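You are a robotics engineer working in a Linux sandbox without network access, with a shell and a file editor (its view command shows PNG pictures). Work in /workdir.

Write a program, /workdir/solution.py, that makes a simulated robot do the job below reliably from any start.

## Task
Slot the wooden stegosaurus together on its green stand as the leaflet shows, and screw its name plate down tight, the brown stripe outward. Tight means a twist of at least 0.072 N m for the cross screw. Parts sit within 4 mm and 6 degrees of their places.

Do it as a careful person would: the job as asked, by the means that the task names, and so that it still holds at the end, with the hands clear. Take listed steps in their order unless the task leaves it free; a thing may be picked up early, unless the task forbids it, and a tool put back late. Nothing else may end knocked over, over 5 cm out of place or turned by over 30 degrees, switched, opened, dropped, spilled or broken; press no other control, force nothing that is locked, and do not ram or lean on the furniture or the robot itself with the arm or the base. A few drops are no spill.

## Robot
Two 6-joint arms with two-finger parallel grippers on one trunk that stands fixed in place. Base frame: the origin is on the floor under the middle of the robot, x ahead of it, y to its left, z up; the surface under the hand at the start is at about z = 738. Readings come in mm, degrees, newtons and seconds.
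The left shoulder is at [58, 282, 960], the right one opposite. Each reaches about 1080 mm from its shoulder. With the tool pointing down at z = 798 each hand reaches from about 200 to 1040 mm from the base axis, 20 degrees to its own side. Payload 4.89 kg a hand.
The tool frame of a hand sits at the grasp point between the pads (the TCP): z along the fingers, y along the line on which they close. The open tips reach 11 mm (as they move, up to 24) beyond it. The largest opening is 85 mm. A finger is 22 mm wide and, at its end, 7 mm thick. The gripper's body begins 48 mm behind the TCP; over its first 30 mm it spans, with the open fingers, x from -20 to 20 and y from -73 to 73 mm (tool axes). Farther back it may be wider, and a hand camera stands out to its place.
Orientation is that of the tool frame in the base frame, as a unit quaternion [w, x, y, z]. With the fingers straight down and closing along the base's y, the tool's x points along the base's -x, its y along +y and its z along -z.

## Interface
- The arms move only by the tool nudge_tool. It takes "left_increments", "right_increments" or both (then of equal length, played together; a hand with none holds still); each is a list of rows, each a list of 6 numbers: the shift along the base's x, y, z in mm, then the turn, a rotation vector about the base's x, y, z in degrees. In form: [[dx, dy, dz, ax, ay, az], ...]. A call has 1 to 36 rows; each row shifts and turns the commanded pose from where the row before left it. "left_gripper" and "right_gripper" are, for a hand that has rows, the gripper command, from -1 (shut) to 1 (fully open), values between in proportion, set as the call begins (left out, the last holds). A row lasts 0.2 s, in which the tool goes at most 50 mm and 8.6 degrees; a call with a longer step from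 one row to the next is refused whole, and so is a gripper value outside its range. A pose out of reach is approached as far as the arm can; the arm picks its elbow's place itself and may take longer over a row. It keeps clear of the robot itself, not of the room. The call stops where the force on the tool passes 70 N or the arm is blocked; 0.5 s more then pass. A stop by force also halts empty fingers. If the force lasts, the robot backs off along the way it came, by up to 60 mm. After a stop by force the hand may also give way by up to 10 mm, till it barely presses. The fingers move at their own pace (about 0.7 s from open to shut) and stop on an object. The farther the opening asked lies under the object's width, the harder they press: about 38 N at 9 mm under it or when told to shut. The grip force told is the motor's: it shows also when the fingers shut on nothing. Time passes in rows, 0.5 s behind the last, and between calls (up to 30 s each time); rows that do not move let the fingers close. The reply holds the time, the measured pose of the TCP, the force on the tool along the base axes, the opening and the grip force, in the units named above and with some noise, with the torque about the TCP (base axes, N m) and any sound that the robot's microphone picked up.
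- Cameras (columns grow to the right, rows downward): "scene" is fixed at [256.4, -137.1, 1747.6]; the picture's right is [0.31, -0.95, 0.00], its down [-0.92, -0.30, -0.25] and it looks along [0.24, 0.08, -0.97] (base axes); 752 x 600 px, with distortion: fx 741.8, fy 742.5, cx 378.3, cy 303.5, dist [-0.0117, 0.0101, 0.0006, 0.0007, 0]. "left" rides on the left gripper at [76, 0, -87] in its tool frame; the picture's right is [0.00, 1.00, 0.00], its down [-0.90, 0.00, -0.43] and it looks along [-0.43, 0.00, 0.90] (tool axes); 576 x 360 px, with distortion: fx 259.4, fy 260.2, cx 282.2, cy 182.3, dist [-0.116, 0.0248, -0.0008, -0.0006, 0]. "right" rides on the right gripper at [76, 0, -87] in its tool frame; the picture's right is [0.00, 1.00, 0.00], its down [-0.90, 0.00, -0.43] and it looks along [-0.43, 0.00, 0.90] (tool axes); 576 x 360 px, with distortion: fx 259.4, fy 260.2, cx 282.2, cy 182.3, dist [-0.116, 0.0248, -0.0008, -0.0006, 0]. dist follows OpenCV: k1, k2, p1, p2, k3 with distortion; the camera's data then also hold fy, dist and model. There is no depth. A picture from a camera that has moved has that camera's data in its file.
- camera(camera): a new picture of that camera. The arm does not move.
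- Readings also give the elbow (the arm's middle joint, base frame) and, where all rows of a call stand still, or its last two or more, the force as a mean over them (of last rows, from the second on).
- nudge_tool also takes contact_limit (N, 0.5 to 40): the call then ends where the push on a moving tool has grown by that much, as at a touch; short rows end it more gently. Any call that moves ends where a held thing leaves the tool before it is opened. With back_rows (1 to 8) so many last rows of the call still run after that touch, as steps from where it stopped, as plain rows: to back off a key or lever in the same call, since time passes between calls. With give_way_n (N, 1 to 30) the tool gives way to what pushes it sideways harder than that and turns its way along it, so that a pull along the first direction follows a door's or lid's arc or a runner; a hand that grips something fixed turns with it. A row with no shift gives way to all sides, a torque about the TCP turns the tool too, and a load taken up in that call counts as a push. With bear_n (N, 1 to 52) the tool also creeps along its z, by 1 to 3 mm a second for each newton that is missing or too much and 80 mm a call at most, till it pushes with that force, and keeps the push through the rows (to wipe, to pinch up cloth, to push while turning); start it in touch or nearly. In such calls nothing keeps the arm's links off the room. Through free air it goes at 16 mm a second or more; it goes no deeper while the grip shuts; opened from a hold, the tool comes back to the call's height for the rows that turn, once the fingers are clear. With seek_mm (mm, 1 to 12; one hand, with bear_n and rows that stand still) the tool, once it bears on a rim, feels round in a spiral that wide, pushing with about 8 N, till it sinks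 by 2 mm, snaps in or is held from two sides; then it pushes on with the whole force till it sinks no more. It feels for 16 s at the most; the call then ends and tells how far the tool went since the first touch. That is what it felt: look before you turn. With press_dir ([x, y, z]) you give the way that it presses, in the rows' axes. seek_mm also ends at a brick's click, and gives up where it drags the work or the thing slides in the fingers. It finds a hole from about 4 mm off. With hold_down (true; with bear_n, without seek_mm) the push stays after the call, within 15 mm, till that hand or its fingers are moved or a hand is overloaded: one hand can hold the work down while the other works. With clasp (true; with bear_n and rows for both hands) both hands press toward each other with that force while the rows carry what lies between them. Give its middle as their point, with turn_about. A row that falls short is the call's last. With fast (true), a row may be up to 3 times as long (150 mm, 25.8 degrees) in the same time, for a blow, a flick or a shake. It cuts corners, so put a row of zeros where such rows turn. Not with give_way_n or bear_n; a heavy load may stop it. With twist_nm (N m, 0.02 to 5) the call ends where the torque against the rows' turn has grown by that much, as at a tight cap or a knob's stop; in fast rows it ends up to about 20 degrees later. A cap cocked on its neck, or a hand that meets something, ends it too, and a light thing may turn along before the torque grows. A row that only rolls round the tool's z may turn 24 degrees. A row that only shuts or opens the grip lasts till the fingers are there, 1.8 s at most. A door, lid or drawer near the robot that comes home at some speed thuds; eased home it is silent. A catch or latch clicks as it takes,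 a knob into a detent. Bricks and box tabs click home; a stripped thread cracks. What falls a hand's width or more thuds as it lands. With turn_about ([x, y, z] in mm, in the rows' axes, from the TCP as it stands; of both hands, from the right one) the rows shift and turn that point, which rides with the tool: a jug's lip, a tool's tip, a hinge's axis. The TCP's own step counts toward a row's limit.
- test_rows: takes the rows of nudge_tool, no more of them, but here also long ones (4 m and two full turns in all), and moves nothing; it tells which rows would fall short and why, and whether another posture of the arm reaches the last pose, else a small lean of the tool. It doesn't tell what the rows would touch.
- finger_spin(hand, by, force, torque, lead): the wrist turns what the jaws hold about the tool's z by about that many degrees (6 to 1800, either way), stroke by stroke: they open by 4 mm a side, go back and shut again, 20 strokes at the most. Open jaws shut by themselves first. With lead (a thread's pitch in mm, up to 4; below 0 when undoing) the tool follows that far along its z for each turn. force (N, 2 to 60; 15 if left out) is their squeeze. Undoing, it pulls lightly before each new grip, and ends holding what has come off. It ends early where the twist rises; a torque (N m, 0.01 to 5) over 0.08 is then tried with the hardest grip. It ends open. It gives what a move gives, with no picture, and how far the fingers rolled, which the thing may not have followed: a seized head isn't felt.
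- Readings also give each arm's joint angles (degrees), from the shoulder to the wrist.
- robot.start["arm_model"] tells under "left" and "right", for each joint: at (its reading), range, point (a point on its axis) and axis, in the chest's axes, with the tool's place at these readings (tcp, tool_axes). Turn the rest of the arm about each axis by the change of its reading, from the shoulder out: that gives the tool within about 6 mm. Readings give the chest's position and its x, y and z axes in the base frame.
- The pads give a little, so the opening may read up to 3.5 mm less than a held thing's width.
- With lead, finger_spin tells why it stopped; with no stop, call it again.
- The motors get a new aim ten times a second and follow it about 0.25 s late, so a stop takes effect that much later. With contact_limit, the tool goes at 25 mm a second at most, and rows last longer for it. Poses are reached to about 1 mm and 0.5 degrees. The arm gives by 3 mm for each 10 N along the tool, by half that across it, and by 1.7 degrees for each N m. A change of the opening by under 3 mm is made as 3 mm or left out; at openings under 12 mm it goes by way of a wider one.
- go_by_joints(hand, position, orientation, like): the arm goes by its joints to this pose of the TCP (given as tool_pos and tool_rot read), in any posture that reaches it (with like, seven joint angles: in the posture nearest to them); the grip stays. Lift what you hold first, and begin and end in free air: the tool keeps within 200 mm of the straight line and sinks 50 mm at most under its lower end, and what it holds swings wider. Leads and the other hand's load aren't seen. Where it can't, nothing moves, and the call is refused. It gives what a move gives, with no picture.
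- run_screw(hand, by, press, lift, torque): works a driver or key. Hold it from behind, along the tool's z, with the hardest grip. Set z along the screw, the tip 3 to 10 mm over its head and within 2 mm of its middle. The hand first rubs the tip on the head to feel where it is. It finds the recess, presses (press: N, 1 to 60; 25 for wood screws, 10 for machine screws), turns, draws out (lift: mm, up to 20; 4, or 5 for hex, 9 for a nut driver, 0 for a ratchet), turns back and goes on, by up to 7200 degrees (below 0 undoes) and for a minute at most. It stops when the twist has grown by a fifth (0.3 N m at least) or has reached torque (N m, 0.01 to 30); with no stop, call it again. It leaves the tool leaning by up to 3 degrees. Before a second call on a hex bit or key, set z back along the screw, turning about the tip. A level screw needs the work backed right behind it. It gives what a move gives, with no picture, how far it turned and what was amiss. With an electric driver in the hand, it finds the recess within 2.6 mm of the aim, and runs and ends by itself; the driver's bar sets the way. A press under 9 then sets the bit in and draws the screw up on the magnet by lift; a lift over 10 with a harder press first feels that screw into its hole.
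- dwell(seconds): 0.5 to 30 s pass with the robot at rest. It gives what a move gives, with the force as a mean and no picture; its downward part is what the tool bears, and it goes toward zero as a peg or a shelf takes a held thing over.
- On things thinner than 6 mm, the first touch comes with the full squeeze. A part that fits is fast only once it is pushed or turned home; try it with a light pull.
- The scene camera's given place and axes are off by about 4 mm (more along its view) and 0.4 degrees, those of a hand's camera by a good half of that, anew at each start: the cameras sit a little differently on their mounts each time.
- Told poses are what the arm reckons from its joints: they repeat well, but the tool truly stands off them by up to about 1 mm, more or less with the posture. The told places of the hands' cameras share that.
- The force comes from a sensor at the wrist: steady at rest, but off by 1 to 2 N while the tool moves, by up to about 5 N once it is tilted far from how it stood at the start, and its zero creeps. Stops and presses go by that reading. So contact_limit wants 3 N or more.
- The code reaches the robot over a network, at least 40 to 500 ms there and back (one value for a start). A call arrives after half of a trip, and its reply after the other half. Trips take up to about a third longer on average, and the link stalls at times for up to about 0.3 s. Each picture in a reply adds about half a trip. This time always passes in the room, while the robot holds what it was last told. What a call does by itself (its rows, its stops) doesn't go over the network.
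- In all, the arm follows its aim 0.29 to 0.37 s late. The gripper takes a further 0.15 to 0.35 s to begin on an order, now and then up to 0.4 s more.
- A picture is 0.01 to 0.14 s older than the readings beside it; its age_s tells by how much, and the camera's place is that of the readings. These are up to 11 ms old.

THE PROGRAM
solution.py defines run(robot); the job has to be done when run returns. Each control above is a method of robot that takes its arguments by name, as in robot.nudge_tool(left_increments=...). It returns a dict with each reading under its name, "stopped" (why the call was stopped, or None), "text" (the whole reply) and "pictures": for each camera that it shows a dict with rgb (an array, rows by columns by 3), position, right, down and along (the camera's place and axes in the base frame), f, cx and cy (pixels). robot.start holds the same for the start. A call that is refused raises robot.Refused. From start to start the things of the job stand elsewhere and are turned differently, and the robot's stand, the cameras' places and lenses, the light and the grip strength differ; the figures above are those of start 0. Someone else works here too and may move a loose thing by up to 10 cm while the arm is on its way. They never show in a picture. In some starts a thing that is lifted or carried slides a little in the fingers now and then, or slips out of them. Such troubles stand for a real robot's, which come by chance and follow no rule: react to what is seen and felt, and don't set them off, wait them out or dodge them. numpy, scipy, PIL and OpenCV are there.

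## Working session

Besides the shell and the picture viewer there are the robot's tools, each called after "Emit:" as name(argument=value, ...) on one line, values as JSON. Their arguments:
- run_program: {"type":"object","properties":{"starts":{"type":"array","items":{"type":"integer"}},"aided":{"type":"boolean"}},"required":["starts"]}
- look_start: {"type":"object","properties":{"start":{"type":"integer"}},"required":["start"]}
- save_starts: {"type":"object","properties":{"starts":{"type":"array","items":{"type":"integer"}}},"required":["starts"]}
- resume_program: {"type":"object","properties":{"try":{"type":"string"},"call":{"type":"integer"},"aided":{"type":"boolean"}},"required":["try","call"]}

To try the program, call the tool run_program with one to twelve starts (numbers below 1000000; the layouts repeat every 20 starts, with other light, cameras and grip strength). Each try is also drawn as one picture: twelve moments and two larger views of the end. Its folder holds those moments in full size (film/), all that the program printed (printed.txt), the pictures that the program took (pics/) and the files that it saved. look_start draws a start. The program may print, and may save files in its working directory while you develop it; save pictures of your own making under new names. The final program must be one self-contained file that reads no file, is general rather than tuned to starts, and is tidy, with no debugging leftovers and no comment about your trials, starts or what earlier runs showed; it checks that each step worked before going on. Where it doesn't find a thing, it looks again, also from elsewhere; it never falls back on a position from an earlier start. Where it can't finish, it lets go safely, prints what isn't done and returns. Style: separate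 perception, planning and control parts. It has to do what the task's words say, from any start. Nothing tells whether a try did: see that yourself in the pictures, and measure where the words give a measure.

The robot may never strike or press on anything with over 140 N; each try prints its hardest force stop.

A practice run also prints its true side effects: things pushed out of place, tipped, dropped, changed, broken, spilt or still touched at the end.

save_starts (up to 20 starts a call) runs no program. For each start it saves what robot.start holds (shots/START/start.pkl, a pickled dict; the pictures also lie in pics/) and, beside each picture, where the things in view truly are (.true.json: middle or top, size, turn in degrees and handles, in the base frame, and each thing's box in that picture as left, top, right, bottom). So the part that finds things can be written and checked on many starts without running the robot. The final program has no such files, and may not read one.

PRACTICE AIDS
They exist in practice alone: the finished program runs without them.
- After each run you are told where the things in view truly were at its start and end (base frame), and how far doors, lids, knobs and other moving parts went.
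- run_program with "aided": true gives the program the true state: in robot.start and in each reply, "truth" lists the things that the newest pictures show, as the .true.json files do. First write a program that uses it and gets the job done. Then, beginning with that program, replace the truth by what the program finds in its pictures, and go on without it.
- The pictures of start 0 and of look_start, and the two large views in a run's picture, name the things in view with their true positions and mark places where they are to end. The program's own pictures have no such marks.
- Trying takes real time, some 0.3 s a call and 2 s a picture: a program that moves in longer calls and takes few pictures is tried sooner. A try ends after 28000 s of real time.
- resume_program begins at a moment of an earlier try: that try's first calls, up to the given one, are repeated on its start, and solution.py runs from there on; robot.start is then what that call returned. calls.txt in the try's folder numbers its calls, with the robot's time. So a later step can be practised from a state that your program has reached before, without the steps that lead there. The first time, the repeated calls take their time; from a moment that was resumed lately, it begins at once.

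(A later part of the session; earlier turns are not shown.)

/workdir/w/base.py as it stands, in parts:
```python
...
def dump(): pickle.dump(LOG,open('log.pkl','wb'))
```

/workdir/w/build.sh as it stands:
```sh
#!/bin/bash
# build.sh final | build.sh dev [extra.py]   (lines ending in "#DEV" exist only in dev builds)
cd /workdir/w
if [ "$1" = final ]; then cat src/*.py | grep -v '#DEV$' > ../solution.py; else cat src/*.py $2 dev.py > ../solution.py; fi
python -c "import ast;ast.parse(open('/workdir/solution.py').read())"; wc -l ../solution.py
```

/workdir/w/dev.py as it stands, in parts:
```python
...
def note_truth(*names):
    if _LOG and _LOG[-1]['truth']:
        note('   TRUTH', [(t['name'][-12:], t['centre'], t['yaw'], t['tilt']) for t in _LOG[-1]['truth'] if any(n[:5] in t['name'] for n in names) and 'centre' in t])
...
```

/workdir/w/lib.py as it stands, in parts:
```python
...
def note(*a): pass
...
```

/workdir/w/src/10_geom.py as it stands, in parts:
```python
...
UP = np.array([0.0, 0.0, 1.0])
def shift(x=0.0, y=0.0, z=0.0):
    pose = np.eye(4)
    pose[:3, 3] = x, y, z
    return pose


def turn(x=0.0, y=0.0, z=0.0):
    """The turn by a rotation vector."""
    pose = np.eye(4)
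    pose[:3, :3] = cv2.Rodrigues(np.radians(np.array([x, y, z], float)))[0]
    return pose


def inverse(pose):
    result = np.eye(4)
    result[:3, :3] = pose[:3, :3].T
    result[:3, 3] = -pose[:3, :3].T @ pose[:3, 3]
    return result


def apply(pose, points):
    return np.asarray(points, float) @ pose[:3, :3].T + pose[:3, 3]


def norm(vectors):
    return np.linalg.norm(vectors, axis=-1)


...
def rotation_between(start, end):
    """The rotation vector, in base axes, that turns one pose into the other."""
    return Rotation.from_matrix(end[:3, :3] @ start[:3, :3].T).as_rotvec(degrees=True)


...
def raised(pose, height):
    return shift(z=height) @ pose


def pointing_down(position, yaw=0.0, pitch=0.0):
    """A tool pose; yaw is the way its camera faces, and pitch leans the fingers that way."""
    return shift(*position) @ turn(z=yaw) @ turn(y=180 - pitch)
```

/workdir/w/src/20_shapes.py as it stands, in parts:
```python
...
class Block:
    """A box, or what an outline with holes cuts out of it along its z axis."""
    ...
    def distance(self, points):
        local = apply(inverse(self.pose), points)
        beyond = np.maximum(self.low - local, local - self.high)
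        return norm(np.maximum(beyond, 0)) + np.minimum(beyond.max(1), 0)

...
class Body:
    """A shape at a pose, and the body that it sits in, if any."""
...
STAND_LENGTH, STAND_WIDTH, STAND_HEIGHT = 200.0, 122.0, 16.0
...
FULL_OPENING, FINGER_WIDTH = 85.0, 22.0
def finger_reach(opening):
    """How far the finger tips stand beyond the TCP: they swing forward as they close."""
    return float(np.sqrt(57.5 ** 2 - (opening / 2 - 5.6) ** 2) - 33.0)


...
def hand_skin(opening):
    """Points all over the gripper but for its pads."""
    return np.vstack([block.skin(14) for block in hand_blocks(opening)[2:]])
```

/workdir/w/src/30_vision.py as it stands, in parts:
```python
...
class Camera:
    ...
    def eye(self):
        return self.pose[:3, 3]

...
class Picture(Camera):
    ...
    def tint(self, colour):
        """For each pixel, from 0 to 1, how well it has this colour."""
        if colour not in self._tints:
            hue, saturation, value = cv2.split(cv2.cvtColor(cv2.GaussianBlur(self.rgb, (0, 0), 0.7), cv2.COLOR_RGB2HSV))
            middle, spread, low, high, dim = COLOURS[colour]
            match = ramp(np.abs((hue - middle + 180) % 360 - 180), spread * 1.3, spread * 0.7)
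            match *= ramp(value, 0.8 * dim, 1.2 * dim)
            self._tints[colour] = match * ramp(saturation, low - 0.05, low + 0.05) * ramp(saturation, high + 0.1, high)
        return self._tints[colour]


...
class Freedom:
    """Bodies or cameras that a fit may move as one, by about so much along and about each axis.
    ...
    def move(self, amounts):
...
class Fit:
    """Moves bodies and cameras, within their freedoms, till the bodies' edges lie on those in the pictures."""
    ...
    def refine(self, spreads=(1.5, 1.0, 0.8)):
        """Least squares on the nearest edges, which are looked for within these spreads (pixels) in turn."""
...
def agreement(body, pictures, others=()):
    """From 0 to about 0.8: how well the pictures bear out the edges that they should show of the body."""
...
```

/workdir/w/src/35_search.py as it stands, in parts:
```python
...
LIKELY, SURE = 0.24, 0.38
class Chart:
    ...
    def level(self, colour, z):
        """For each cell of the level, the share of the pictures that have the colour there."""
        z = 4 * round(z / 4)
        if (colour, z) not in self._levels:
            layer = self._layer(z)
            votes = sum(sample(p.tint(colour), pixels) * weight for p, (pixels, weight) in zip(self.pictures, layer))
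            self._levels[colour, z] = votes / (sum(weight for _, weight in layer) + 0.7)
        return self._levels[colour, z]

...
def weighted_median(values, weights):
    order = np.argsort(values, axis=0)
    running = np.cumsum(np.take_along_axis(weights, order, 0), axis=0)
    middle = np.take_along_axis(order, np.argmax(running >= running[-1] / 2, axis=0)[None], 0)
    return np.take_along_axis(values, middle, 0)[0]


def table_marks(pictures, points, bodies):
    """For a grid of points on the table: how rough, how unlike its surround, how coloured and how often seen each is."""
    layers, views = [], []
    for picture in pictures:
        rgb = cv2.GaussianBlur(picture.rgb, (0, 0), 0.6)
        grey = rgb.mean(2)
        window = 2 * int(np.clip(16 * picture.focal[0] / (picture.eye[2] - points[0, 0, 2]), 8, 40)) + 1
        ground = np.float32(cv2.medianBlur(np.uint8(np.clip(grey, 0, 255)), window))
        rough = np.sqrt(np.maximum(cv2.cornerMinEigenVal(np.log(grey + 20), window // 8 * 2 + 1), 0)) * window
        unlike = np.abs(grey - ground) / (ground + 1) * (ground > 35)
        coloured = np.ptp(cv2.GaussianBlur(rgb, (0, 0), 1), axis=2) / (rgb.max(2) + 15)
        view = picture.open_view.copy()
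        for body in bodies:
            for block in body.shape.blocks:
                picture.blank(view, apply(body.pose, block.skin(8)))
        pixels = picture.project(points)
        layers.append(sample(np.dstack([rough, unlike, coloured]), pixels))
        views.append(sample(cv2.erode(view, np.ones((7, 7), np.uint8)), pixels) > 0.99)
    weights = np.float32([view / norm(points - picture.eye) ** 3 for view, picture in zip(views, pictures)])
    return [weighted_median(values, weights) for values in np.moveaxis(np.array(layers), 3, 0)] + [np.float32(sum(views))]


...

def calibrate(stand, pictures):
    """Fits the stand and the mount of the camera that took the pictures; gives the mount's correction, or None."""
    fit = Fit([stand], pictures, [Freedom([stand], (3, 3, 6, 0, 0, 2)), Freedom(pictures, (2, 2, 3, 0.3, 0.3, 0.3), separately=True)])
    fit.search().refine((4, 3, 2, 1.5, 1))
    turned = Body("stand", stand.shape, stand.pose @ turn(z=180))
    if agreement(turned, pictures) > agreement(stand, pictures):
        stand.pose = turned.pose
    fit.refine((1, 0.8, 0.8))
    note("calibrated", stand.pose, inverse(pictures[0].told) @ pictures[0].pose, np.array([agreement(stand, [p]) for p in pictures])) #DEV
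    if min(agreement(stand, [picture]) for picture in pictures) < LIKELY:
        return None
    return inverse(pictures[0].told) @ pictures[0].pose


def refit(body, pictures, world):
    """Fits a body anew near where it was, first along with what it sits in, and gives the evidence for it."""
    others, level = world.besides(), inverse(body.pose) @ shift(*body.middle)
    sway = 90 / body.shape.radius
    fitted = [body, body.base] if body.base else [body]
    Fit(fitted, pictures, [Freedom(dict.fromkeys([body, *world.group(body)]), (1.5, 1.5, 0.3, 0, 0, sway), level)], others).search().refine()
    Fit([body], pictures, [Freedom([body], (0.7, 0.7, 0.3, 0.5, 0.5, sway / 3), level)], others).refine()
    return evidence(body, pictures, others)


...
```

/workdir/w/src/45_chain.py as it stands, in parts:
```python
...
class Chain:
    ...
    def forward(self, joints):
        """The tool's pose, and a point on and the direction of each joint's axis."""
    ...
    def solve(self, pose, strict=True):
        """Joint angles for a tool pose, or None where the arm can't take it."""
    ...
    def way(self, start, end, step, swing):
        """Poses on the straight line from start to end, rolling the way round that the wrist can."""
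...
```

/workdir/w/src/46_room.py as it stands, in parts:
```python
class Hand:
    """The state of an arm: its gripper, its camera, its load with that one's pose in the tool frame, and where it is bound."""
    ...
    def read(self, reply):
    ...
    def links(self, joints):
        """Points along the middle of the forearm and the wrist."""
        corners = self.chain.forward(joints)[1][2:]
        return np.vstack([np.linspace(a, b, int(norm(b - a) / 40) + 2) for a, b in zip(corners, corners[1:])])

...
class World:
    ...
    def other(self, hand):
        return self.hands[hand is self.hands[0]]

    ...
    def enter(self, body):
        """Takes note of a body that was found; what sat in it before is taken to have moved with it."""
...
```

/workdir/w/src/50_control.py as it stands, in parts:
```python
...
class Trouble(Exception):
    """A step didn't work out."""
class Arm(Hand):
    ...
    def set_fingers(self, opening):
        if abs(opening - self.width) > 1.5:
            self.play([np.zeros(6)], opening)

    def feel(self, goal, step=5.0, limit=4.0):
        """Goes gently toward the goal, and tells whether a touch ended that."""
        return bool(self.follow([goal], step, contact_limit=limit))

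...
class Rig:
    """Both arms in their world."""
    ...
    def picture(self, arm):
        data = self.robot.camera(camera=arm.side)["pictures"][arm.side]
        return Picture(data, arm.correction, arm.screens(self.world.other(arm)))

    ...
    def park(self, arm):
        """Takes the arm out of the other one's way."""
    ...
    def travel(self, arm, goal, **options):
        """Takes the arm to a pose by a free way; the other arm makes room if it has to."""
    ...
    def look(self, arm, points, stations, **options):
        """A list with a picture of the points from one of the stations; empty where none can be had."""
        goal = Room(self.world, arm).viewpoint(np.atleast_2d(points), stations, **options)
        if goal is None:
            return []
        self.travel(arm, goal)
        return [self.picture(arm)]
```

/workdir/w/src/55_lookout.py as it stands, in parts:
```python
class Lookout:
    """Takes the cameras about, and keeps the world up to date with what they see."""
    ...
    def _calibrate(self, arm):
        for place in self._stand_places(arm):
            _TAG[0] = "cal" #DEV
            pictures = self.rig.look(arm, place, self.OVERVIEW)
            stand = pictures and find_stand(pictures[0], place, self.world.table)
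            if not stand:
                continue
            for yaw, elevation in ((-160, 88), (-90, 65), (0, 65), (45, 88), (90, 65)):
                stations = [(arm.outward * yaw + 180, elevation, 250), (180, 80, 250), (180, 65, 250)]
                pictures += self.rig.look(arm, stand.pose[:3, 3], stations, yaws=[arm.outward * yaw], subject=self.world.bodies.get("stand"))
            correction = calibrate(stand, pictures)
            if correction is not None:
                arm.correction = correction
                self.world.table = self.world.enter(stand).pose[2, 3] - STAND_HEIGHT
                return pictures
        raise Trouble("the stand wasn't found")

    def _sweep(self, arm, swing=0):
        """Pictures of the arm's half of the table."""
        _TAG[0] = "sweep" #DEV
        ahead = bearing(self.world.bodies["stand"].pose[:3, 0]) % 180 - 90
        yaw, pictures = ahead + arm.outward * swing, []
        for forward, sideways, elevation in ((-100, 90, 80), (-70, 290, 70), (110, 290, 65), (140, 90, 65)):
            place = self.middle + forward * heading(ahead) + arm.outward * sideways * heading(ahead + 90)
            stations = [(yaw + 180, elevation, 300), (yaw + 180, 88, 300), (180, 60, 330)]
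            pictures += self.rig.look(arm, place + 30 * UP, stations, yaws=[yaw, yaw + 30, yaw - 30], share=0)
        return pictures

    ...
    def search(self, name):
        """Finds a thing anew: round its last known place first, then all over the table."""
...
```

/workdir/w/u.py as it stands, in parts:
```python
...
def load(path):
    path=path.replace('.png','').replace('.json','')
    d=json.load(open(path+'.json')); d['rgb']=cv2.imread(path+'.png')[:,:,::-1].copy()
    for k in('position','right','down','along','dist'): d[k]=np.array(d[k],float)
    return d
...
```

View /workdir/w/a.png

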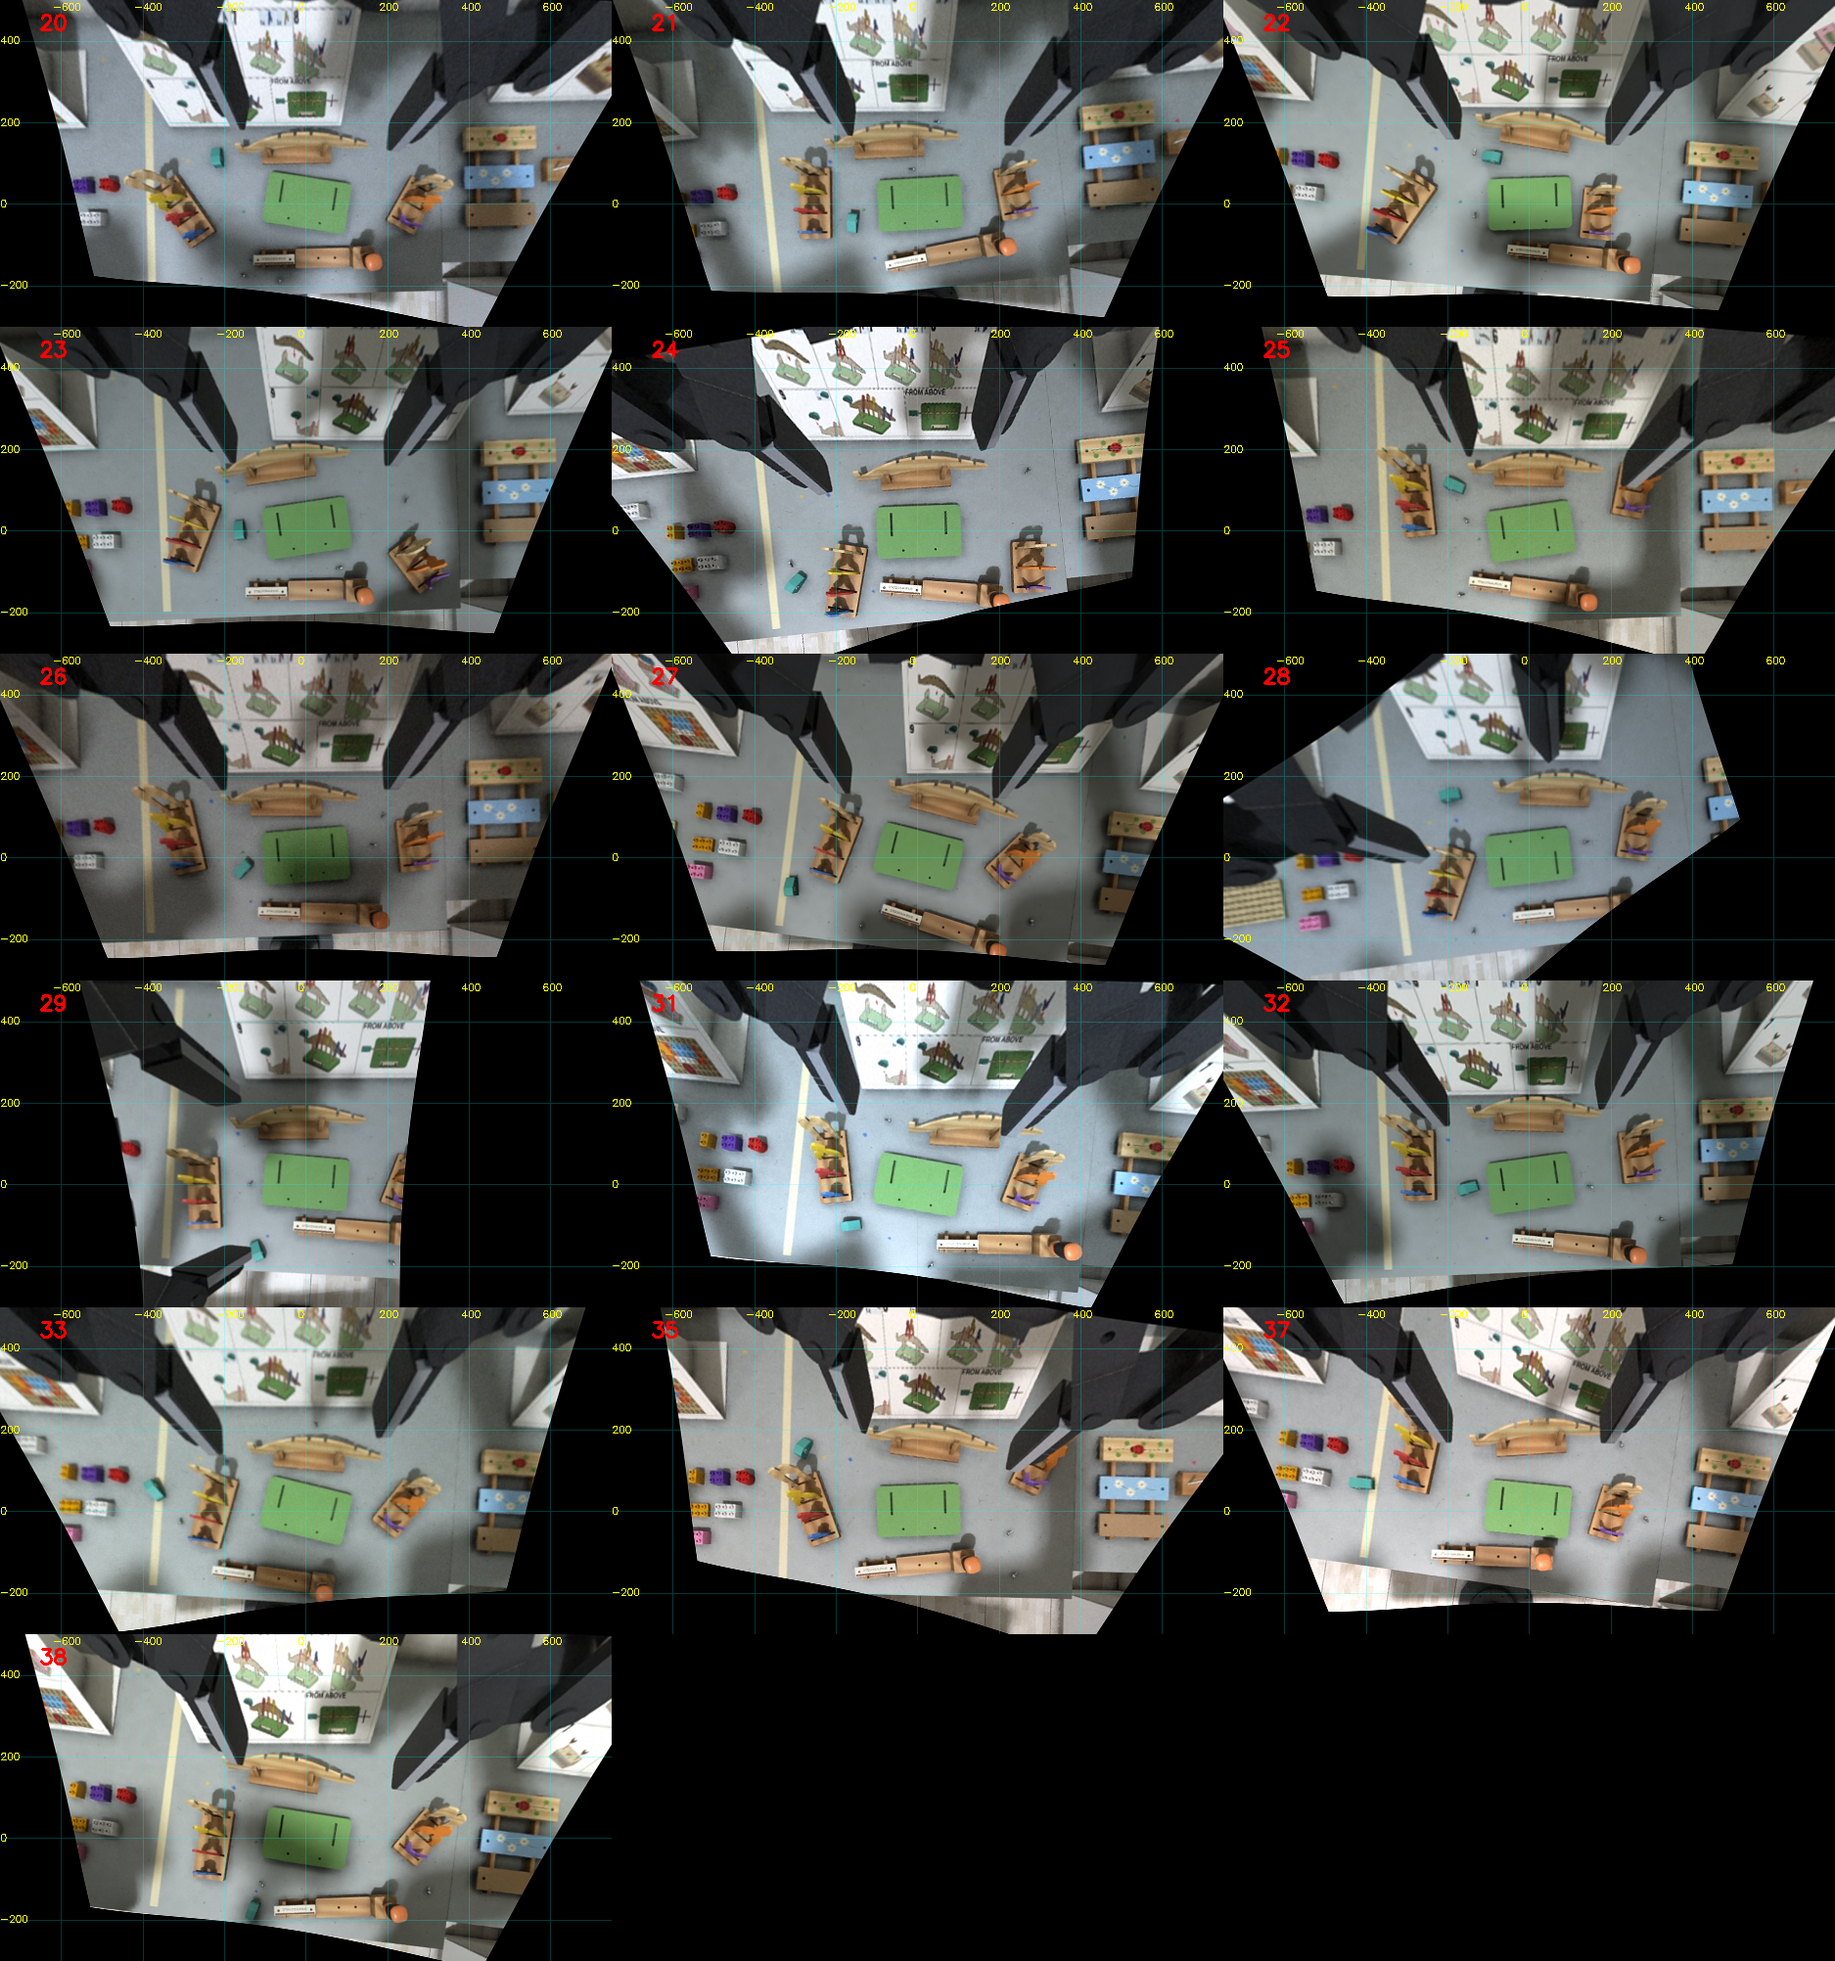

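```bash
cd /workdir/w; python - <<'E'
s=open('src/30_vision.py').read()
s=s.replace('''        if colour not in self._tints:
            hue,''','''        if colour not in self._tints:
            self._tints = dict(list(self._tints.items())[-2:])
            hue,''')
open('src/30_vision.py','w').write(s)
s=open('src/35_search.py').read()
s=s.replace('''        if (colour, z) not in self._levels:
''','''        if (colour, z) not in self._levels:
            self._levels = {key: level for key, level in self._levels.items() if key[0] == colour}
''')
s=s.replace('''    weights = np.float32([view / norm(points - picture.eye) ** 3 for view, picture in zip(views, pictures)])
    return [weighted_median(values, weights) for values in np.moveaxis(np.array(layers), 3, 0)] + [np.float32(sum(views))]
''','''    weights = [np.float32(view / norm(points - picture.eye) ** 3) for view, picture in zip(views, pictures)]
    rows = [weighted_median(np.array(values), np.dstack([shares] * 3)) for values, shares in zip(zip(*layers), zip(*weights))]
    return [*cv2.split(np.array(rows)), np.float32(sum(views))]
''')
a=s.index("def calibrate(");b=s.index("def refit(")
s=s[:a]+'''def calibrate(stand, pictures, height_spread):
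    """Fits the stand and the mount of the camera that took the pictures; gives the mount's correction, or None."""
    mount = Freedom(pictures, (2, 2, 3, 0.3, 0.3, 0.3), separately=True)
    fit = Fit([stand], pictures, [Freedom([stand], (3, 3, height_spread, 0, 0, 2)), mount]).search().refine((4, 3, 2, 1.5, 1))
    turned = Body("stand", stand.shape, stand.pose @ turn(z=180))
    if agreement(turned, pictures) > agreement(stand, pictures):
        stand.pose = turned.pose
    fit.refine((1, 0.8, 0.8))
    note("calibrated", stand.pose, inverse(pictures[0].told) @ pictures[0].pose, np.array([agreement(stand, [p]) for p in pictures])) #DEV
    if min(agreement(stand, [picture]) for picture in pictures) < LIKELY:
        return None
    return inverse(pictures[0].told) @ pictures[0].pose


'''+s[b:]
open('src/35_search.py','w').write(s)

s=open('src/55_lookout.py').read()
a=s.index("            correction = calibrate(stand");b=s.index("    def _sweep")
s=s[:a]+'''            if calibrate(stand, pictures, 6) is None:
                continue
            stand.pose[2, 3] = self._touch(arm, stand.pose[:3, 3])
            correction = calibrate(stand, pictures, 0)
            if correction is not None:
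                arm.correction = correction
                self.world.table = self.world.enter(stand).pose[2, 3] - STAND_HEIGHT
                return pictures
        raise Trouble("the stand wasn't found")

    def _touch(self, arm, place):
        """The height at which the shut fingers meet a top at about this place."""
        contact = pointing_down(place + finger_reach(0) * UP, arm.outward * 90)
        self.rig.travel(arm, raised(contact, 120), opening=0)
        arm.move(raised(contact, 25))
        touched = arm.feel(raised(contact, 5)) or arm.feel(raised(contact, -6), 1.0)
        height = arm.pose[2, 3] - finger_reach(0)
        note("touch", height, place[2], touched, arm.force) #DEV
        arm.move(raised(contact, 120))
        arm.set_fingers(FULL_OPENING)
        return height if touched and abs(height - place[2]) < 5 else place[2]

'''+s[b:]
open('src/55_lookout.py','w').write(s)
E
cat > x_probe.py <<'E'


def run(robot):
    rig = Rig(robot); w = rig.world; look = Lookout(rig); out = []
    for arm in rig.arms:
        arm.move(raised(arm.pose, max(0.0, w.table + 340 - arm.pose[2, 3])))
    for arm in rig.arms:
        rig.park(w.other(arm)); look._calibrate(arm); note_truth('dinosaur stand')
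    rg = np.random.default_rng(int(robot.start['left_tool_pos'][0]))
    for arm in rig.arms:
        rig.park(w.other(arm)); arm.move(pointing_down([550, arm.outward * 100, 1050]))
        n = 0
        while n < 70:
            G = shift(rg.uniform(180, 430), arm.outward * rg.uniform(-300, 450), rg.uniform(770, 1000)) @ turn(*rg.normal(size=2) * 24, 0) @ pointing_down([0, 0, 0], rg.uniform(-180, 180))
            A = shift(550 - G[0, 3], 0, 0) @ G
            if arm.chain.solve(G) is None or arm.chain.solve(A) is None: continue
            if arm.links(arm.chain.solve(G))[-8:, 0].min() > 270: continue
            P = [arm.pose] + arm.chain.way(arm.pose, A, 100, 25) + [G]; n += 1
            rows = [list(map(float, np.r_[b[:3, 3] - a[:3, 3], rotation_between(a, b)])) for a, b in zip(P, P[1:])]
            d = robot.r.test_rows(**{arm.side + '_increments': rows}); out.append((arm.side, G, len(rows), d['text']))
    pickle.dump((out, {k: v for k, v in robot.start.items()}), open('probe.pkl', 'wb'))
E
./build.sh dev x_probe.py
```

```text
1840 ../solution.py
```

Emit:
run_program(starts=[22,26], aided=true)

```text
start 22: the program ran to its end; ended at 155 s after 184 calls; force stops 0; side effects: none; picture: runs/016_start22/film.png
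truly, at the start (base frame, mm): dinosaur stand middle [470.0, -174.0, 743.0], turned -86.0 degrees; short leg frame middle [497.0, -341.0, 781.0], turned -4.0 degrees; tall leg frame middle [509.0, 91.0, 790.0], turned -33.0 degrees; red rib middle [432.0, 141.0, 778.0], turned -33.0 degrees; orange rib middle [451.0, -338.0, 788.0], turned -4.0 degrees; yellow rib middle [470.0, 116.0, 784.0], turned -33.0 degrees; blue rib middle [393.0, 166.0, 771.0], turned -33.0 degrees; tail spike piece middle [405.0, -335.0, 763.0], turned -4.0 degrees; dinosaur backbone middle [634.0, -197.0, 787.0], turned -98.0 degrees; dinosaur head middle [579.0, -79.0, 747.0], turned -101.0 degrees; name plate middle [356.0, -174.0, 757.0], turned -94.0 degrees; cross screw middle [593.0, -36.0, 739.0], turned -62.0 degrees; cross screw middle [439.0, -41.0, 739.0], turned -60.0 degrees; red round brick middle [557.0, 313.0, 747.0], turned 85.0 degrees; purple two-by-two brick middle [559.0, 375.0, 747.0], turned -91.0 degrees; white two-by-three brick middle [478.0, 356.0, 747.0], turned -94.0 degrees
truly, at the end (base frame, mm): dinosaur stand middle [470.0, -174.0, 743.0], turned -86.0 degrees; short leg frame middle [497.0, -341.0, 781.0], turned -4.0 degrees; tall leg frame middle [509.0, 91.0, 790.0], turned -33.0 degrees; red rib middle [432.0, 141.0, 778.0], turned -33.0 degrees; orange rib middle [451.0, -338.0, 788.0], turned -4.0 degrees; yellow rib middle [470.0, 116.0, 784.0], turned -33.0 degrees; blue rib middle [393.0, 166.0, 771.0], turned -33.0 degrees; tail spike piece middle [405.0, -335.0, 763.0], turned -4.0 degrees; dinosaur backbone middle [634.0, -197.0, 787.0], turned -98.0 degrees; dinosaur head middle [579.0, -79.0, 747.0], turned -101.0 degrees; name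 plate middle [356.0, -174.0, 757.0], turned -94.0 degrees; cross screw middle [593.0, -36.0, 739.0], turned -62.0 degrees; cross screw middle [439.0, -41.0, 739.0], turned -60.0 degrees; backbone rest middle [636.0, -184.0, 766.0], turned -98.0 degrees; pink two-by-three brick middle [416.0, 434.0, 747.0], turned -93.0 degrees; yellow two-by-three building plate middle [483.0, 435.0, 740.0], turned -92.0 degrees

start 26: the program ran to its end; ended at 163 s after 184 calls; force stops 0; side effects: none; picture: runs/016_start26/film.png
truly, at the start (base frame, mm): dinosaur stand middle [439.0, -73.0, 740.0], turned -86.0 degrees; short leg frame middle [509.0, -323.0, 778.0], turned 6.0 degrees; tall leg frame middle [550.0, 232.0, 787.0], turned 12.0 degrees; red rib middle [461.0, 212.0, 775.0], turned 12.0 degrees; orange rib middle [463.0, -327.0, 785.0], turned 6.0 degrees; yellow rib middle [506.0, 222.0, 781.0], turned 12.0 degrees; blue rib middle [416.0, 202.0, 768.0], turned 12.0 degrees; tail spike piece middle [417.0, -332.0, 760.0], turned 6.0 degrees; dinosaur backbone middle [560.0, -40.0, 784.0], turned -90.0 degrees; dinosaur head middle [408.0, 76.0, 744.0], turned -47.0 degrees; name plate middle [308.0, -11.0, 754.0], turned -92.0 degrees; cross screw middle [467.0, -234.0, 736.0], turned 23.0 degrees; cross screw middle [536.0, -257.0, 736.0], turned 137.0 degrees; ladybird board middle [630.0, -533.0, 749.0], turned -88.0 degrees; slotted stand middle [483.0, 217.0, 739.0], turned -78.0 degrees; daisy blotter middle [540.0, -536.0, 746.0], turned -88.0 degrees
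truly, at the end (base frame, mm): dinosaur stand middle [439.0, -73.0, 740.0], turned -86.0 degrees; short leg frame middle [509.0, -323.0, 778.0], turned 6.0 degrees; tall leg frame middle [550.0, 232.0, 787.0], turned 12.0 degrees; red rib middle [461.0, 212.0, 775.0], turned 12.0 degrees; orange rib middle [463.0, -327.0, 785.0], turned 6.0 degrees; yellow rib middle [506.0, 222.0, 781.0], turned 12.0 degrees; blue rib middle [416.0, 202.0, 768.0], turned 12.0 degrees; tail spike piece middle [417.0, -332.0, 760.0], turned 6.0 degrees; dinosaur backbone middle [560.0, -40.0, 784.0], turned -90.0 degrees; dinosaur head middle [408.0, 76.0, 744.0], turned -47.0 degrees; name plate middle [308.0, -11.0, 754.0], turned -92.0 degrees; cross screw middle [467.0, -234.0, 736.0], turned 23.0 degrees; cross screw middle [536.0, -257.0, 736.0], turned 137.0 degrees; stegosaurus leaflet middle [737.0, -47.0, 865.0], turned -90.0 degrees; backbone rest middle [560.0, -26.0, 763.0], turned -90.0 degrees; white two-by-three brick middle [427.0, 438.0, 744.0], turned -90.0 degrees
```

```bash
cd /workdir/w; cat ../runs/016*/out.txt | grep -v '>' | cut -c1-160; python -c "
import pickle
o,_=pickle.load(open('../runs/016_start22/probe.pkl','rb'))
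for x in o[:12]: print(x[2],x[3][:260])"
```

```text
   8.7 c5 p1 stand 0.80 [467.01 -176.50 753.26 | 0.00 0.00 -86.12]
  29.1 c15 p6 calibrated [470.66 -174.83 752.47 | 0.00 0.00 -86.00] [1.35 1.92 1.51 | -0.17 0.07 -0.10] [0.8  0.7  0.82 0.67 0.69 0.76]
  38.9 c19 p6 touch 751.07 752.47 True [-0.1 -0.5  0.5]
  42.9 c21 p6 calibrated [470.68 -174.83 751.07 | 0.00 0.00 -85.82] [1.30 1.03 2.64 | -0.22 0.11 -0.27] [0.79 0.7  0.81 0.67 0.67 0.78]
  42.9 c21 p6    TRUTH [('nosaur stand', [470.0, -174.0, 743.0], -86.0, 0), ('aur backbone', [634.0, -197.0, 787.0], -98.0, 0), ('inosaur head', [579.0, -79.0, 
  50.8 c24 p7 stand 0.77 [469.80 -173.85 747.05 | 0.00 0.00 -86.11]
  71.2 c34 p12 calibrated [470.02 -174.49 751.01 | 0.00 0.00 -85.88] [-1.13 0.47 -3.07 | -0.11 0.07 -0.18] [0.77 0.7  0.74 0.64 0.71 0.73]
  80.7 c38 p12 touch 750.17 751.01 True [ 0.2 -0.1  0. ]
  84.7 c40 p12 calibrated [470.03 -174.44 750.17 | 0.00 0.00 -85.86] [-1.23 -0.06 -2.34 | -0.15 0.10 -0.20] [0.77 0.69 0.75 0.63 0.71 0.71]
  84.7 c40 p12    TRUTH [('nosaur stand', [470.0, -174.0, 743.0], -86.0, 0), ('aur backbone', [634.0, -197.0, 787.0], -98.0, 0), ('inosaur head', [579.0, -79.0,
 126.6 c44 p12 cpu 4.80
   9.3 c5 p1 stand 0.63 [440.23 -75.93 742.27 | 0.00 0.00 -85.57]
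  30.3 c15 p6 calibrated [438.99 -72.78 746.41 | 0.00 0.00 -85.60] [1.76 -0.36 -2.89 | -0.07 0.18 -0.10] [0.6  0.6  0.6  0.6  0.57 0.64]
  39.4 c19 p6 touch 748.27 746.41 True [-0.1 -0.1  1. ]
  43.7 c21 p6 calibrated [438.96 -72.78 748.27 | 0.00 0.00 -85.60] [1.74 0.42 -4.60 | -0.06 0.18 -0.09] [0.59 0.6  0.61 0.57 0.57 0.65]
  43.7 c21 p6    TRUTH [('nosaur stand', [439.0, -73.0, 740.0], -86.0, 0), ('aur backbone', [560.0, -40.0, 784.0], -90.0, 0), ('inosaur head', [408.0, 76.0, 744
  51.5 c24 p7 stand 0.67 [441.16 -71.93 752.81 | 0.00 0.00 -85.30]
  72.3 c34 p12 calibrated [439.50 -72.55 749.77 | 0.00 0.00 -85.45] [-1.35 0.11 4.27 | 0.33 0.05 0.08] [0.65 0.6  0.67 0.56 0.64 0.59]
  82.6 c38 p12 touch 748.07 749.77 True [-0.1  0.5  0.9]
  86.6 c40 p12 calibrated [439.53 -72.51 748.07 | 0.00 0.00 -85.57] [-1.48 -0.85 5.63 | 0.29 0.07 0.19] [0.66 0.6  0.69 0.57 0.64 0.57]
  86.6 c40 p12    TRUTH [('nosaur stand', [439.0, -73.0, 740.0], -86.0, 0), ('aur backbone', [560.0, -40.0, 784.0], -90.0, 0), ('inosaur head', [408.0, 76.0, 74
 131.9 c44 p12 cpu 4.75
6 every row is in reach
4 every row is in reach
7 every row is in reach
8 every row is in reach
4 every row is in reach
4 every row is in reach
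8 every row is in reach
5 left hand would fall short: row 5 (row 5: the arm would meet the robot's body; short by 55.0 mm and 0.0 degrees; no clear posture reaches the last pose from here; it does with the tool turned by [5.0, 30.0, 1.0] degrees about the base axes)
5 every row is in reach
6 left hand would fall short: row 6 (row 6: the arm would meet the other arm; short by 12.0 mm and 0.0 degrees; no clear posture reaches the last pose from here; it does with the tool turned by [-15.0, 2.0, 2.0] degrees about the base axes)
5 every row is in reach
3 every row is in reach
```

```bash
cd /workdir/w; cat > t17.py <<'E'
from lib import *
import re
D=[]
for s in (22,26):
    o,st=pickle.load(open(f'../runs/016_start{s}/probe.pkl','rb'));H={h:Hand(h,st) for h in('left','right')}
    for h,G,n,t in o:
        if 'every row' in t: D.append((H[h],G,False))
        elif "robot's body" in t and f'row {n} (' in t and t.count('short by')==1:
            m=re.search(r'short by ([\d.]+) mm and ([\d.]+)',t);D.append((H[h],G,True));D.append((H[h],shift(float(m[1]))@G,None))
        else: print(t[:150])
rows=[]
for h,G,bad in D:
    j=h.chain.solve(G,False);l=h.links(j);k=apply(G,hand_skin(85.));P=h.chain.forward(j)[1]
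    if bad is None: print(h.side[0],'wrist',P[3].round(),P[4].round(),P[5].round(),'hand',k[k[:,0].argmin()].round(),j.round()) if len(rows)%3==0 else 0
    rows.append((l,k,bad))
best=[]
for X in range(40,160,10):
  for Y in range(40,330,20):
    for R in (45,58,70):
      B=Block(np.eye(4),[-X,-Y,0],[X,Y,1100]);d=np.array([min(B.distance(l[-9:]).min()-R,B.distance(k).min()) for l,k,b in rows]);b=np.array([r[2] is True for r in rows]);thr=d[b].max()
      best.append(((d[np.array([r[2] is False for r in rows])]<thr).sum(),round(np.std(d[np.array([r[2] is None for r in rows])])),X,Y,R,round(thr)))
print(sorted(best)[:8],b.sum(),len(rows))
E
python t17.py
```

```text
left hand would fall short: row 6 (row 6: the arm would meet the other arm; short by 12.0 mm and 0.0 degrees; no clear posture reaches the last pose f
left hand would fall short: row 6 (row 6: the arm would meet the other arm; short by 27.0 mm and 0.0 degrees; no clear posture reaches the last pose f
left hand would fall short: row 6 (row 6: the arm would meet the other arm; short by 18.0 mm and 0.0 degrees; no clear posture reaches the last pose f
left hand would fall short: row 6 (row 6: the arm would meet the other arm; short by 74.0 mm and 0.0 degrees; no clear posture reaches the last pose f
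left hand would fall short: row 4, 5 (row 4: the arm would meet the robot's body; short by 17.0 mm and 7.0 degrees; another posture of the arm reaches
left hand would fall short: row 6 (row 6: the arm would meet the other arm; short by 114.0 mm and 0.0 degrees; no clear posture reaches the last pose 
right hand would fall short: row 9 (row 9: the arm would meet the other arm; short by 40.0 mm and 0.0 degrees; no clear posture reaches the last pose 
right hand would fall short: row 6 (row 6: the arm would meet the other arm; short by 52.0 mm and 0.0 degrees; no clear posture reaches the last pose 
right hand would fall short: row 5 (row 5: the arm would meet the other arm; short by 4.0 mm and 0.0 degrees; no clear posture reaches the last pose f
right hand would fall short: row 5, 6 (row 5: the arm would meet the other arm; short by 43.0 mm and 11.0 degrees; another posture of the arm reaches 
right hand would fall short: row 8 (row 8: the arm would meet the other arm; short by 44.0 mm and 0.0 degrees; no clear posture reaches the last pose 
right hand would fall short: row 6 (row 6: the arm would meet the other arm; short by 74.0 mm and 0.0 degrees; no clear posture reaches the last pose 
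left hand would fall short: row 10 (row 10: the arm would meet the other arm; short by 52.0 mm and 0.0 degrees; no clear posture reaches the last pose
left hand would fall short: row 8 (row 8: the arm would meet the other arm; short by 44.0 mm and 0.0 degrees; no clear posture reaches the last pose f
left hand would fall short: row 5 (row 5: the arm would meet the other arm; short by 77.0 mm and 0.0 degrees; no clear posture reaches the last pose f
left hand would fall short: row 5 (row 5: the arm would meet the other arm; short by 64.0 mm and 0.0 degrees; no clear posture reaches the last pose f
left hand would fall short: row 7 (row 7: joint 6 at its end (1 is at the shoulder); short by 196.0 mm and 1.0 degrees; no clear posture reaches the l
left hand would fall short: row 9, 10 (row 9: the arm would meet the robot's body; short by 5.0 mm and 3.0 degrees; no clear posture reaches the last 
left hand would fall short: row 9, 10 (row 9: the arm would meet the other arm; short by 4.0 mm and 2.0 degrees; another posture of the arm reaches th
left hand would fall short: row 5 (row 5: the arm would meet the other arm; short by 10.0 mm and 0.0 degrees; no clear posture reaches the last pose f
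left hand would fall short: row 10 (row 10: the arm would meet the other arm; short by 73.0 mm and 0.0 degrees; no clear posture reaches the last pose
right hand would fall short: row 4 (row 4: the arm would meet the other arm; short by 45.0 mm and 0.0 degrees; no clear posture reaches the last pose 
right hand would fall short: row 6 (row 6: the arm would meet the other arm; short by 96.0 mm and 0.0 degrees; no clear posture reaches the last pose 
right hand would fall short: row 5 (row 5: the arm would meet the other arm; short by 11.0 mm and 0.0 degrees; no clear posture reaches the last pose 
right hand would fall short: row 7 (row 7: the arm would meet the other arm; short by 7.0 mm and 0.0 degrees; no clear posture reaches the last pose f
l wrist [314.  71. 759.] [212.  -5. 759.] [341. -29. 813.] hand [175. -47. 808.] [ 53.  64. 109. 227. 152. -37.]
l wrist [ 224.   14. 1016.] [ 107.  -35. 1016.] [ 187. -104.  923.] hand [  83. -171. 1035.] [ 67.  29. 115. 141. 118. -29.]
l wrist [ 163.  458. 1174.] [ 215.  342. 1174.] [ 267.  342. 1042.] hand [ 153.  337. 1015.] [-24. -38. 146.  82.  78. -43.]
l wrist [  81.  418. 1183.] [ 111.  294. 1183.] [ 213.  305. 1086.] hand [ 151.  318. 1240.] [-14. -61. 149.  88.  82. 129.]
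r wrist [ 125. -445. 1170.] [ 182. -332. 1170.] [ 247. -399. 1063.] hand [ 147. -417.  981.] [ -27.  -48.  149.   94.  108. -104.]
r wrist [313. -31. 784.] [207.  40. 784.] [324.  65. 859.] hand [160.  34. 849.] [ 56.  61. 105. 236. 147. 109.]
[(np.int64(231), 52, 40, 320, 45, 190), (np.int64(231), 52, 50, 320, 45, 181), (np.int64(231), 53, 60, 320, 45, 172), (np.int64(231), 54, 70, 320, 45, 164), (np.int64(231), 57, 100, 320, 45, 139), (np.int64(231), 58, 110, 320, 45, 131), (np.int64(232), 55, 80, 320, 45, 155), (np.int64(232), 56, 90, 320, 45, 147)] 14 269
```

```bash
cd /workdir/w; cat > t17.py <<'E'
from lib import *
import re
R=[]
for s in (22,26):
    o,st=pickle.load(open(f'../runs/016_start{s}/probe.pkl','rb'));H={h:Hand(h,st) for h in('left','right')}
    for h,G,n,t in o:
        k='ok' if 'every row' in t else None if t.count('short by')>1 or f'row {n} (' not in t else 'body' if 'body' in t else 'arm' if 'other arm' in t else None
        if not k: continue
        a=H[h];b=H['left' if h=='right' else 'right'];j=a.chain.solve(G);l=a.links(j);sk=apply(G,hand_skin(85.))
        jb=b.chain.solve(pointing_down([430,b.outward*480,1075]));P=b.chain.forward(jb)[1]
        up=np.vstack([np.linspace(P[0],P[1],5),np.linspace(P[1],P[2],12),b.links(jb)])
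        W=a.chain.forward(j)[1][3:]
        R.append((k,j[2],j[3],j[4],W[:,0].min(),sk[:,0].min(),cdist(l,up).min(),cdist(sk,up).min(),float(re.search(r'short by ([\d.]+)',t)[1]) if k!='ok' else 0))
print(P.round(),H['left'].chain.points.round(),H['left'].chain.axes)
for k in('body','arm'):
    print(k);print(np.array([r[1:] for r in R if r[0]==k]).round().astype(int))
A=np.array([r[1:] for r in R if r[0]=='ok']);print(len(A));print(np.percentile(A,[0,3,10,90,97,100],axis=0).round())
E
python t17.py
```

```text
[[  60.  420.  960.]
 [ 129.  301.  960.]
 [ -57.  344. 1362.]
 [ 280.  540. 1317.]
 [ 344.  430. 1317.]
 [ 430.  480. 1217.]] [[  60.  420.  960.]
 [  34.  284.  960.]
 [  76.  410. 1385.]
 [ 451.  337. 1300.]
 [ 427.  213. 1300.]
 [ 525.  193. 1200.]] [[ 0.    0.   -1.  ]
 [ 0.19  0.98  0.  ]
 [ 0.19  0.98  0.  ]
 [-0.19 -0.98  0.  ]
 [ 0.98 -0.19  0.  ]
 [-0.    0.    1.  ]]
body
[[147  76  95  55 123 434 635  55]
 [117 218 159 123  86 332 220  89]
 [115 139 118  81  52 202 130  31]
 [148  75  79 133 127 637 537  26]
 [149  86  82  74 145 616 526   6]
 [150  93 108 115 139 631 655   8]
 [ 99 111  99 145 107 153  85  31]
 [151  91  84 110 158 643 555  33]
 [110 234 155 126  79 281 196  81]
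 [133  59  77 180 200 627 681  19]
 [134 134 130  37 -10 352 231  58]
 [150  89  67 122 209 545 631   8]
 [143  86  97 106 160 538 654   6]
 [145  58  87  68 115 356 700  52]]
arm
[[ 85 126  83 206 148 116  68  12]
 [ 96 149  72 221 167 145  63  27]
 [100 117  52 249 142 240  93  18]
 [ 98 148  72 179 112 105  14  74]
 [ 83 125  98 131  86  87   5 114]
 [111 171 103  72  42 125  66  40]
 [ 95 147  97 140 112  87  30  52]
 [ 84 109  70 236 147 209  86   4]
 [ 80 104  91 186 147  97  42  44]
 [ 79 118 103 126  91  89  21  74]
 [ 85 126 109 105  67 110  50  52]
 [ 94 102 108 129 101 139  55  44]
 [ 91 121 128 110  67 105  27  77]
 [ 86 128 126 109  63 114  22  64]
 [109 153  92 164 154 167  72  10]
 [101 126 114 110  75 138  56  73]
 [ 81  83 118 121  81 123  41  45]
 [ 66 102 109 140 101  62  19  96]
 [ 92 135 126 124  89 152  75  11]
 [ 70 100 114 185 153 124  72   7]]
241
[[ 52.  60.  39. -19. -76. 131.  69.   0.]
 [ 70.  79.  52.  57.  26. 160.  81.   0.]
 [ 89.  96.  72. 118. 110. 189. 105.   0.]
 [145. 181. 124. 256. 249. 550. 482.   0.]
 [150. 204. 135. 267. 270. 640. 584.   0.]
 [152. 239. 149. 270. 309. 858. 723.   0.]]
```

```bash
cd /workdir/w; python - <<'E'
s=open('t17.py').read()
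a=s.index("        up=np.vstack")
s=s[:a]+'''        def upper(P): return np.vstack([np.linspace(P[0],P[1],4),np.linspace(P[1],P[2]+P[1]-P[0],11),np.linspace(P[2]+P[1]-P[0],P[2],4)])
        Q=a.chain.forward(j)[1];w=l[-11:]
        def dist(pts): return min(cdist(w,pts).min()-58,cdist(sk,pts).min())
        col=np.array([(60,y,z) for y in(-420,420) for z in range(800,1300,30)])
        R.append((k,j[2],j[3],j[4],dist(upper(Q)),min(dist(upper(P)),cdist(l,upper(P)).min()-58),dist(b.links(jb)),dist(col[col[:,2]>960]),dist(col[col[:,2]<960]),dist(np.array([(0,0,z) for z in range(700,1300,30)])),dist(np.array([(0,y,1120) for y in range(-420,420,30)])),float(re.search(r'short by ([\\d.]+)',t)[1]) if k!='ok' else 0))
print('j3 j4 j5 own otherup otherfore colup coldown trunk beam short')
for k in('body','arm'):
    print(k);print(np.array([r[1:] for r in R if r[0]==k]).round().astype(int))
A=np.array([r[1:] for r in R if r[0]=='ok']);print(len(A));print(np.percentile(A,[0,3,10,90,97,100],axis=0).round())
'''
open('t17.py','w').write(s)
E
python t17.py
```

```text
j3 j4 j5 own otherup otherfore colup coldown trunk beam short
body
[[147  76  95  50 337 673 -35  78 314  37  55]
 [117 218 159 270 220 550 341 308  67 249  89]
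 [115 139 118 296  99 366 244 262  30  72  31]
 [148  75  79  57 496 691  23 106 299  98  26]
 [149  86  82  75 488 623 -42 150 254  43   6]
 [150  93 108  64 496 680   2  84 316  69   8]
 [ 99 111  99 330  53 330 192 200 126  99  31]
 [151  91  84  48 521 668  -6 140 300  59  33]
 [110 234 155 243 196 490 318 309  72 215  81]
 [133  59  77  71 454 840 141 151 455 227  19]
 [134 134 130 223 224 479 260 262  15  83  58]
 [150  89  67  66 396 760  30 164 396  83   8]
 [143  86  97  94 407 710   1 118 357  89   6]
 [145  58  87  28 246 726 -44 105 362  54  52]]
arm
[[ 85 126  83 334  58 252 169 154 212 165  12]
 [ 96 149  72 332  63 286 188 172 190 176  27]
 [100 117  52 328  78 274 216 228 194 156  18]
 [ 98 148  72 330  14 284 140 125 153 135  74]
 [ 83 125  98 334   9 190 123 125 165  73 114]
 [111 171 103 308  66 350 191 167  37  66  40]
 [ 95 147  97 333  29 277 163 159 139 105  52]
 [ 84 109  70 334  74 199 182 194 206 148   4]
 [ 80 104  91 334  39 239 160 168 212 132  44]
 [ 79 118 103 334  14 171 111 122 173  71  74]
 [ 85 126 109 334  22 165 134 147 132  58  52]
 [ 94 102 108 333  31 308 150 191 126  75  44]
 [ 91 121 128 334  10 267 121 179 134  63  77]
 [ 86 128 126 334   9 201 107 144 143  52  64]
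 [109 153  92 313  72 333 206 203 116 125  10]
 [101 126 114 328  29 334 167 194 100  86  73]
 [ 81  83 118 334  10 239 100 177 161  67  45]
 [ 66 102 109 334 -10 231  56 103 240  87  96]
 [ 92 135 126 334  25 218 154 221 126  67  11]
 [ 70 100 114 334  46 202 127 179 240 128   7]]
241
[[ 52.  60.  39.  89.  40.  82. -25. 125.   9. -14.   0.]
 [ 70.  79.  52. 133.  70. 147.  77. 156.  54.  33.   0.]
 [ 89.  96.  72. 151.  92. 233. 125. 179.  93.  77.   0.]
 [145. 181. 124. 334. 434. 610. 308. 344. 286. 211.   0.]
 [150. 204. 135. 334. 521. 721. 341. 363. 357. 226.   0.]
 [152. 239. 149. 334. 687. 941. 374. 393. 474. 289.   0.]]
```

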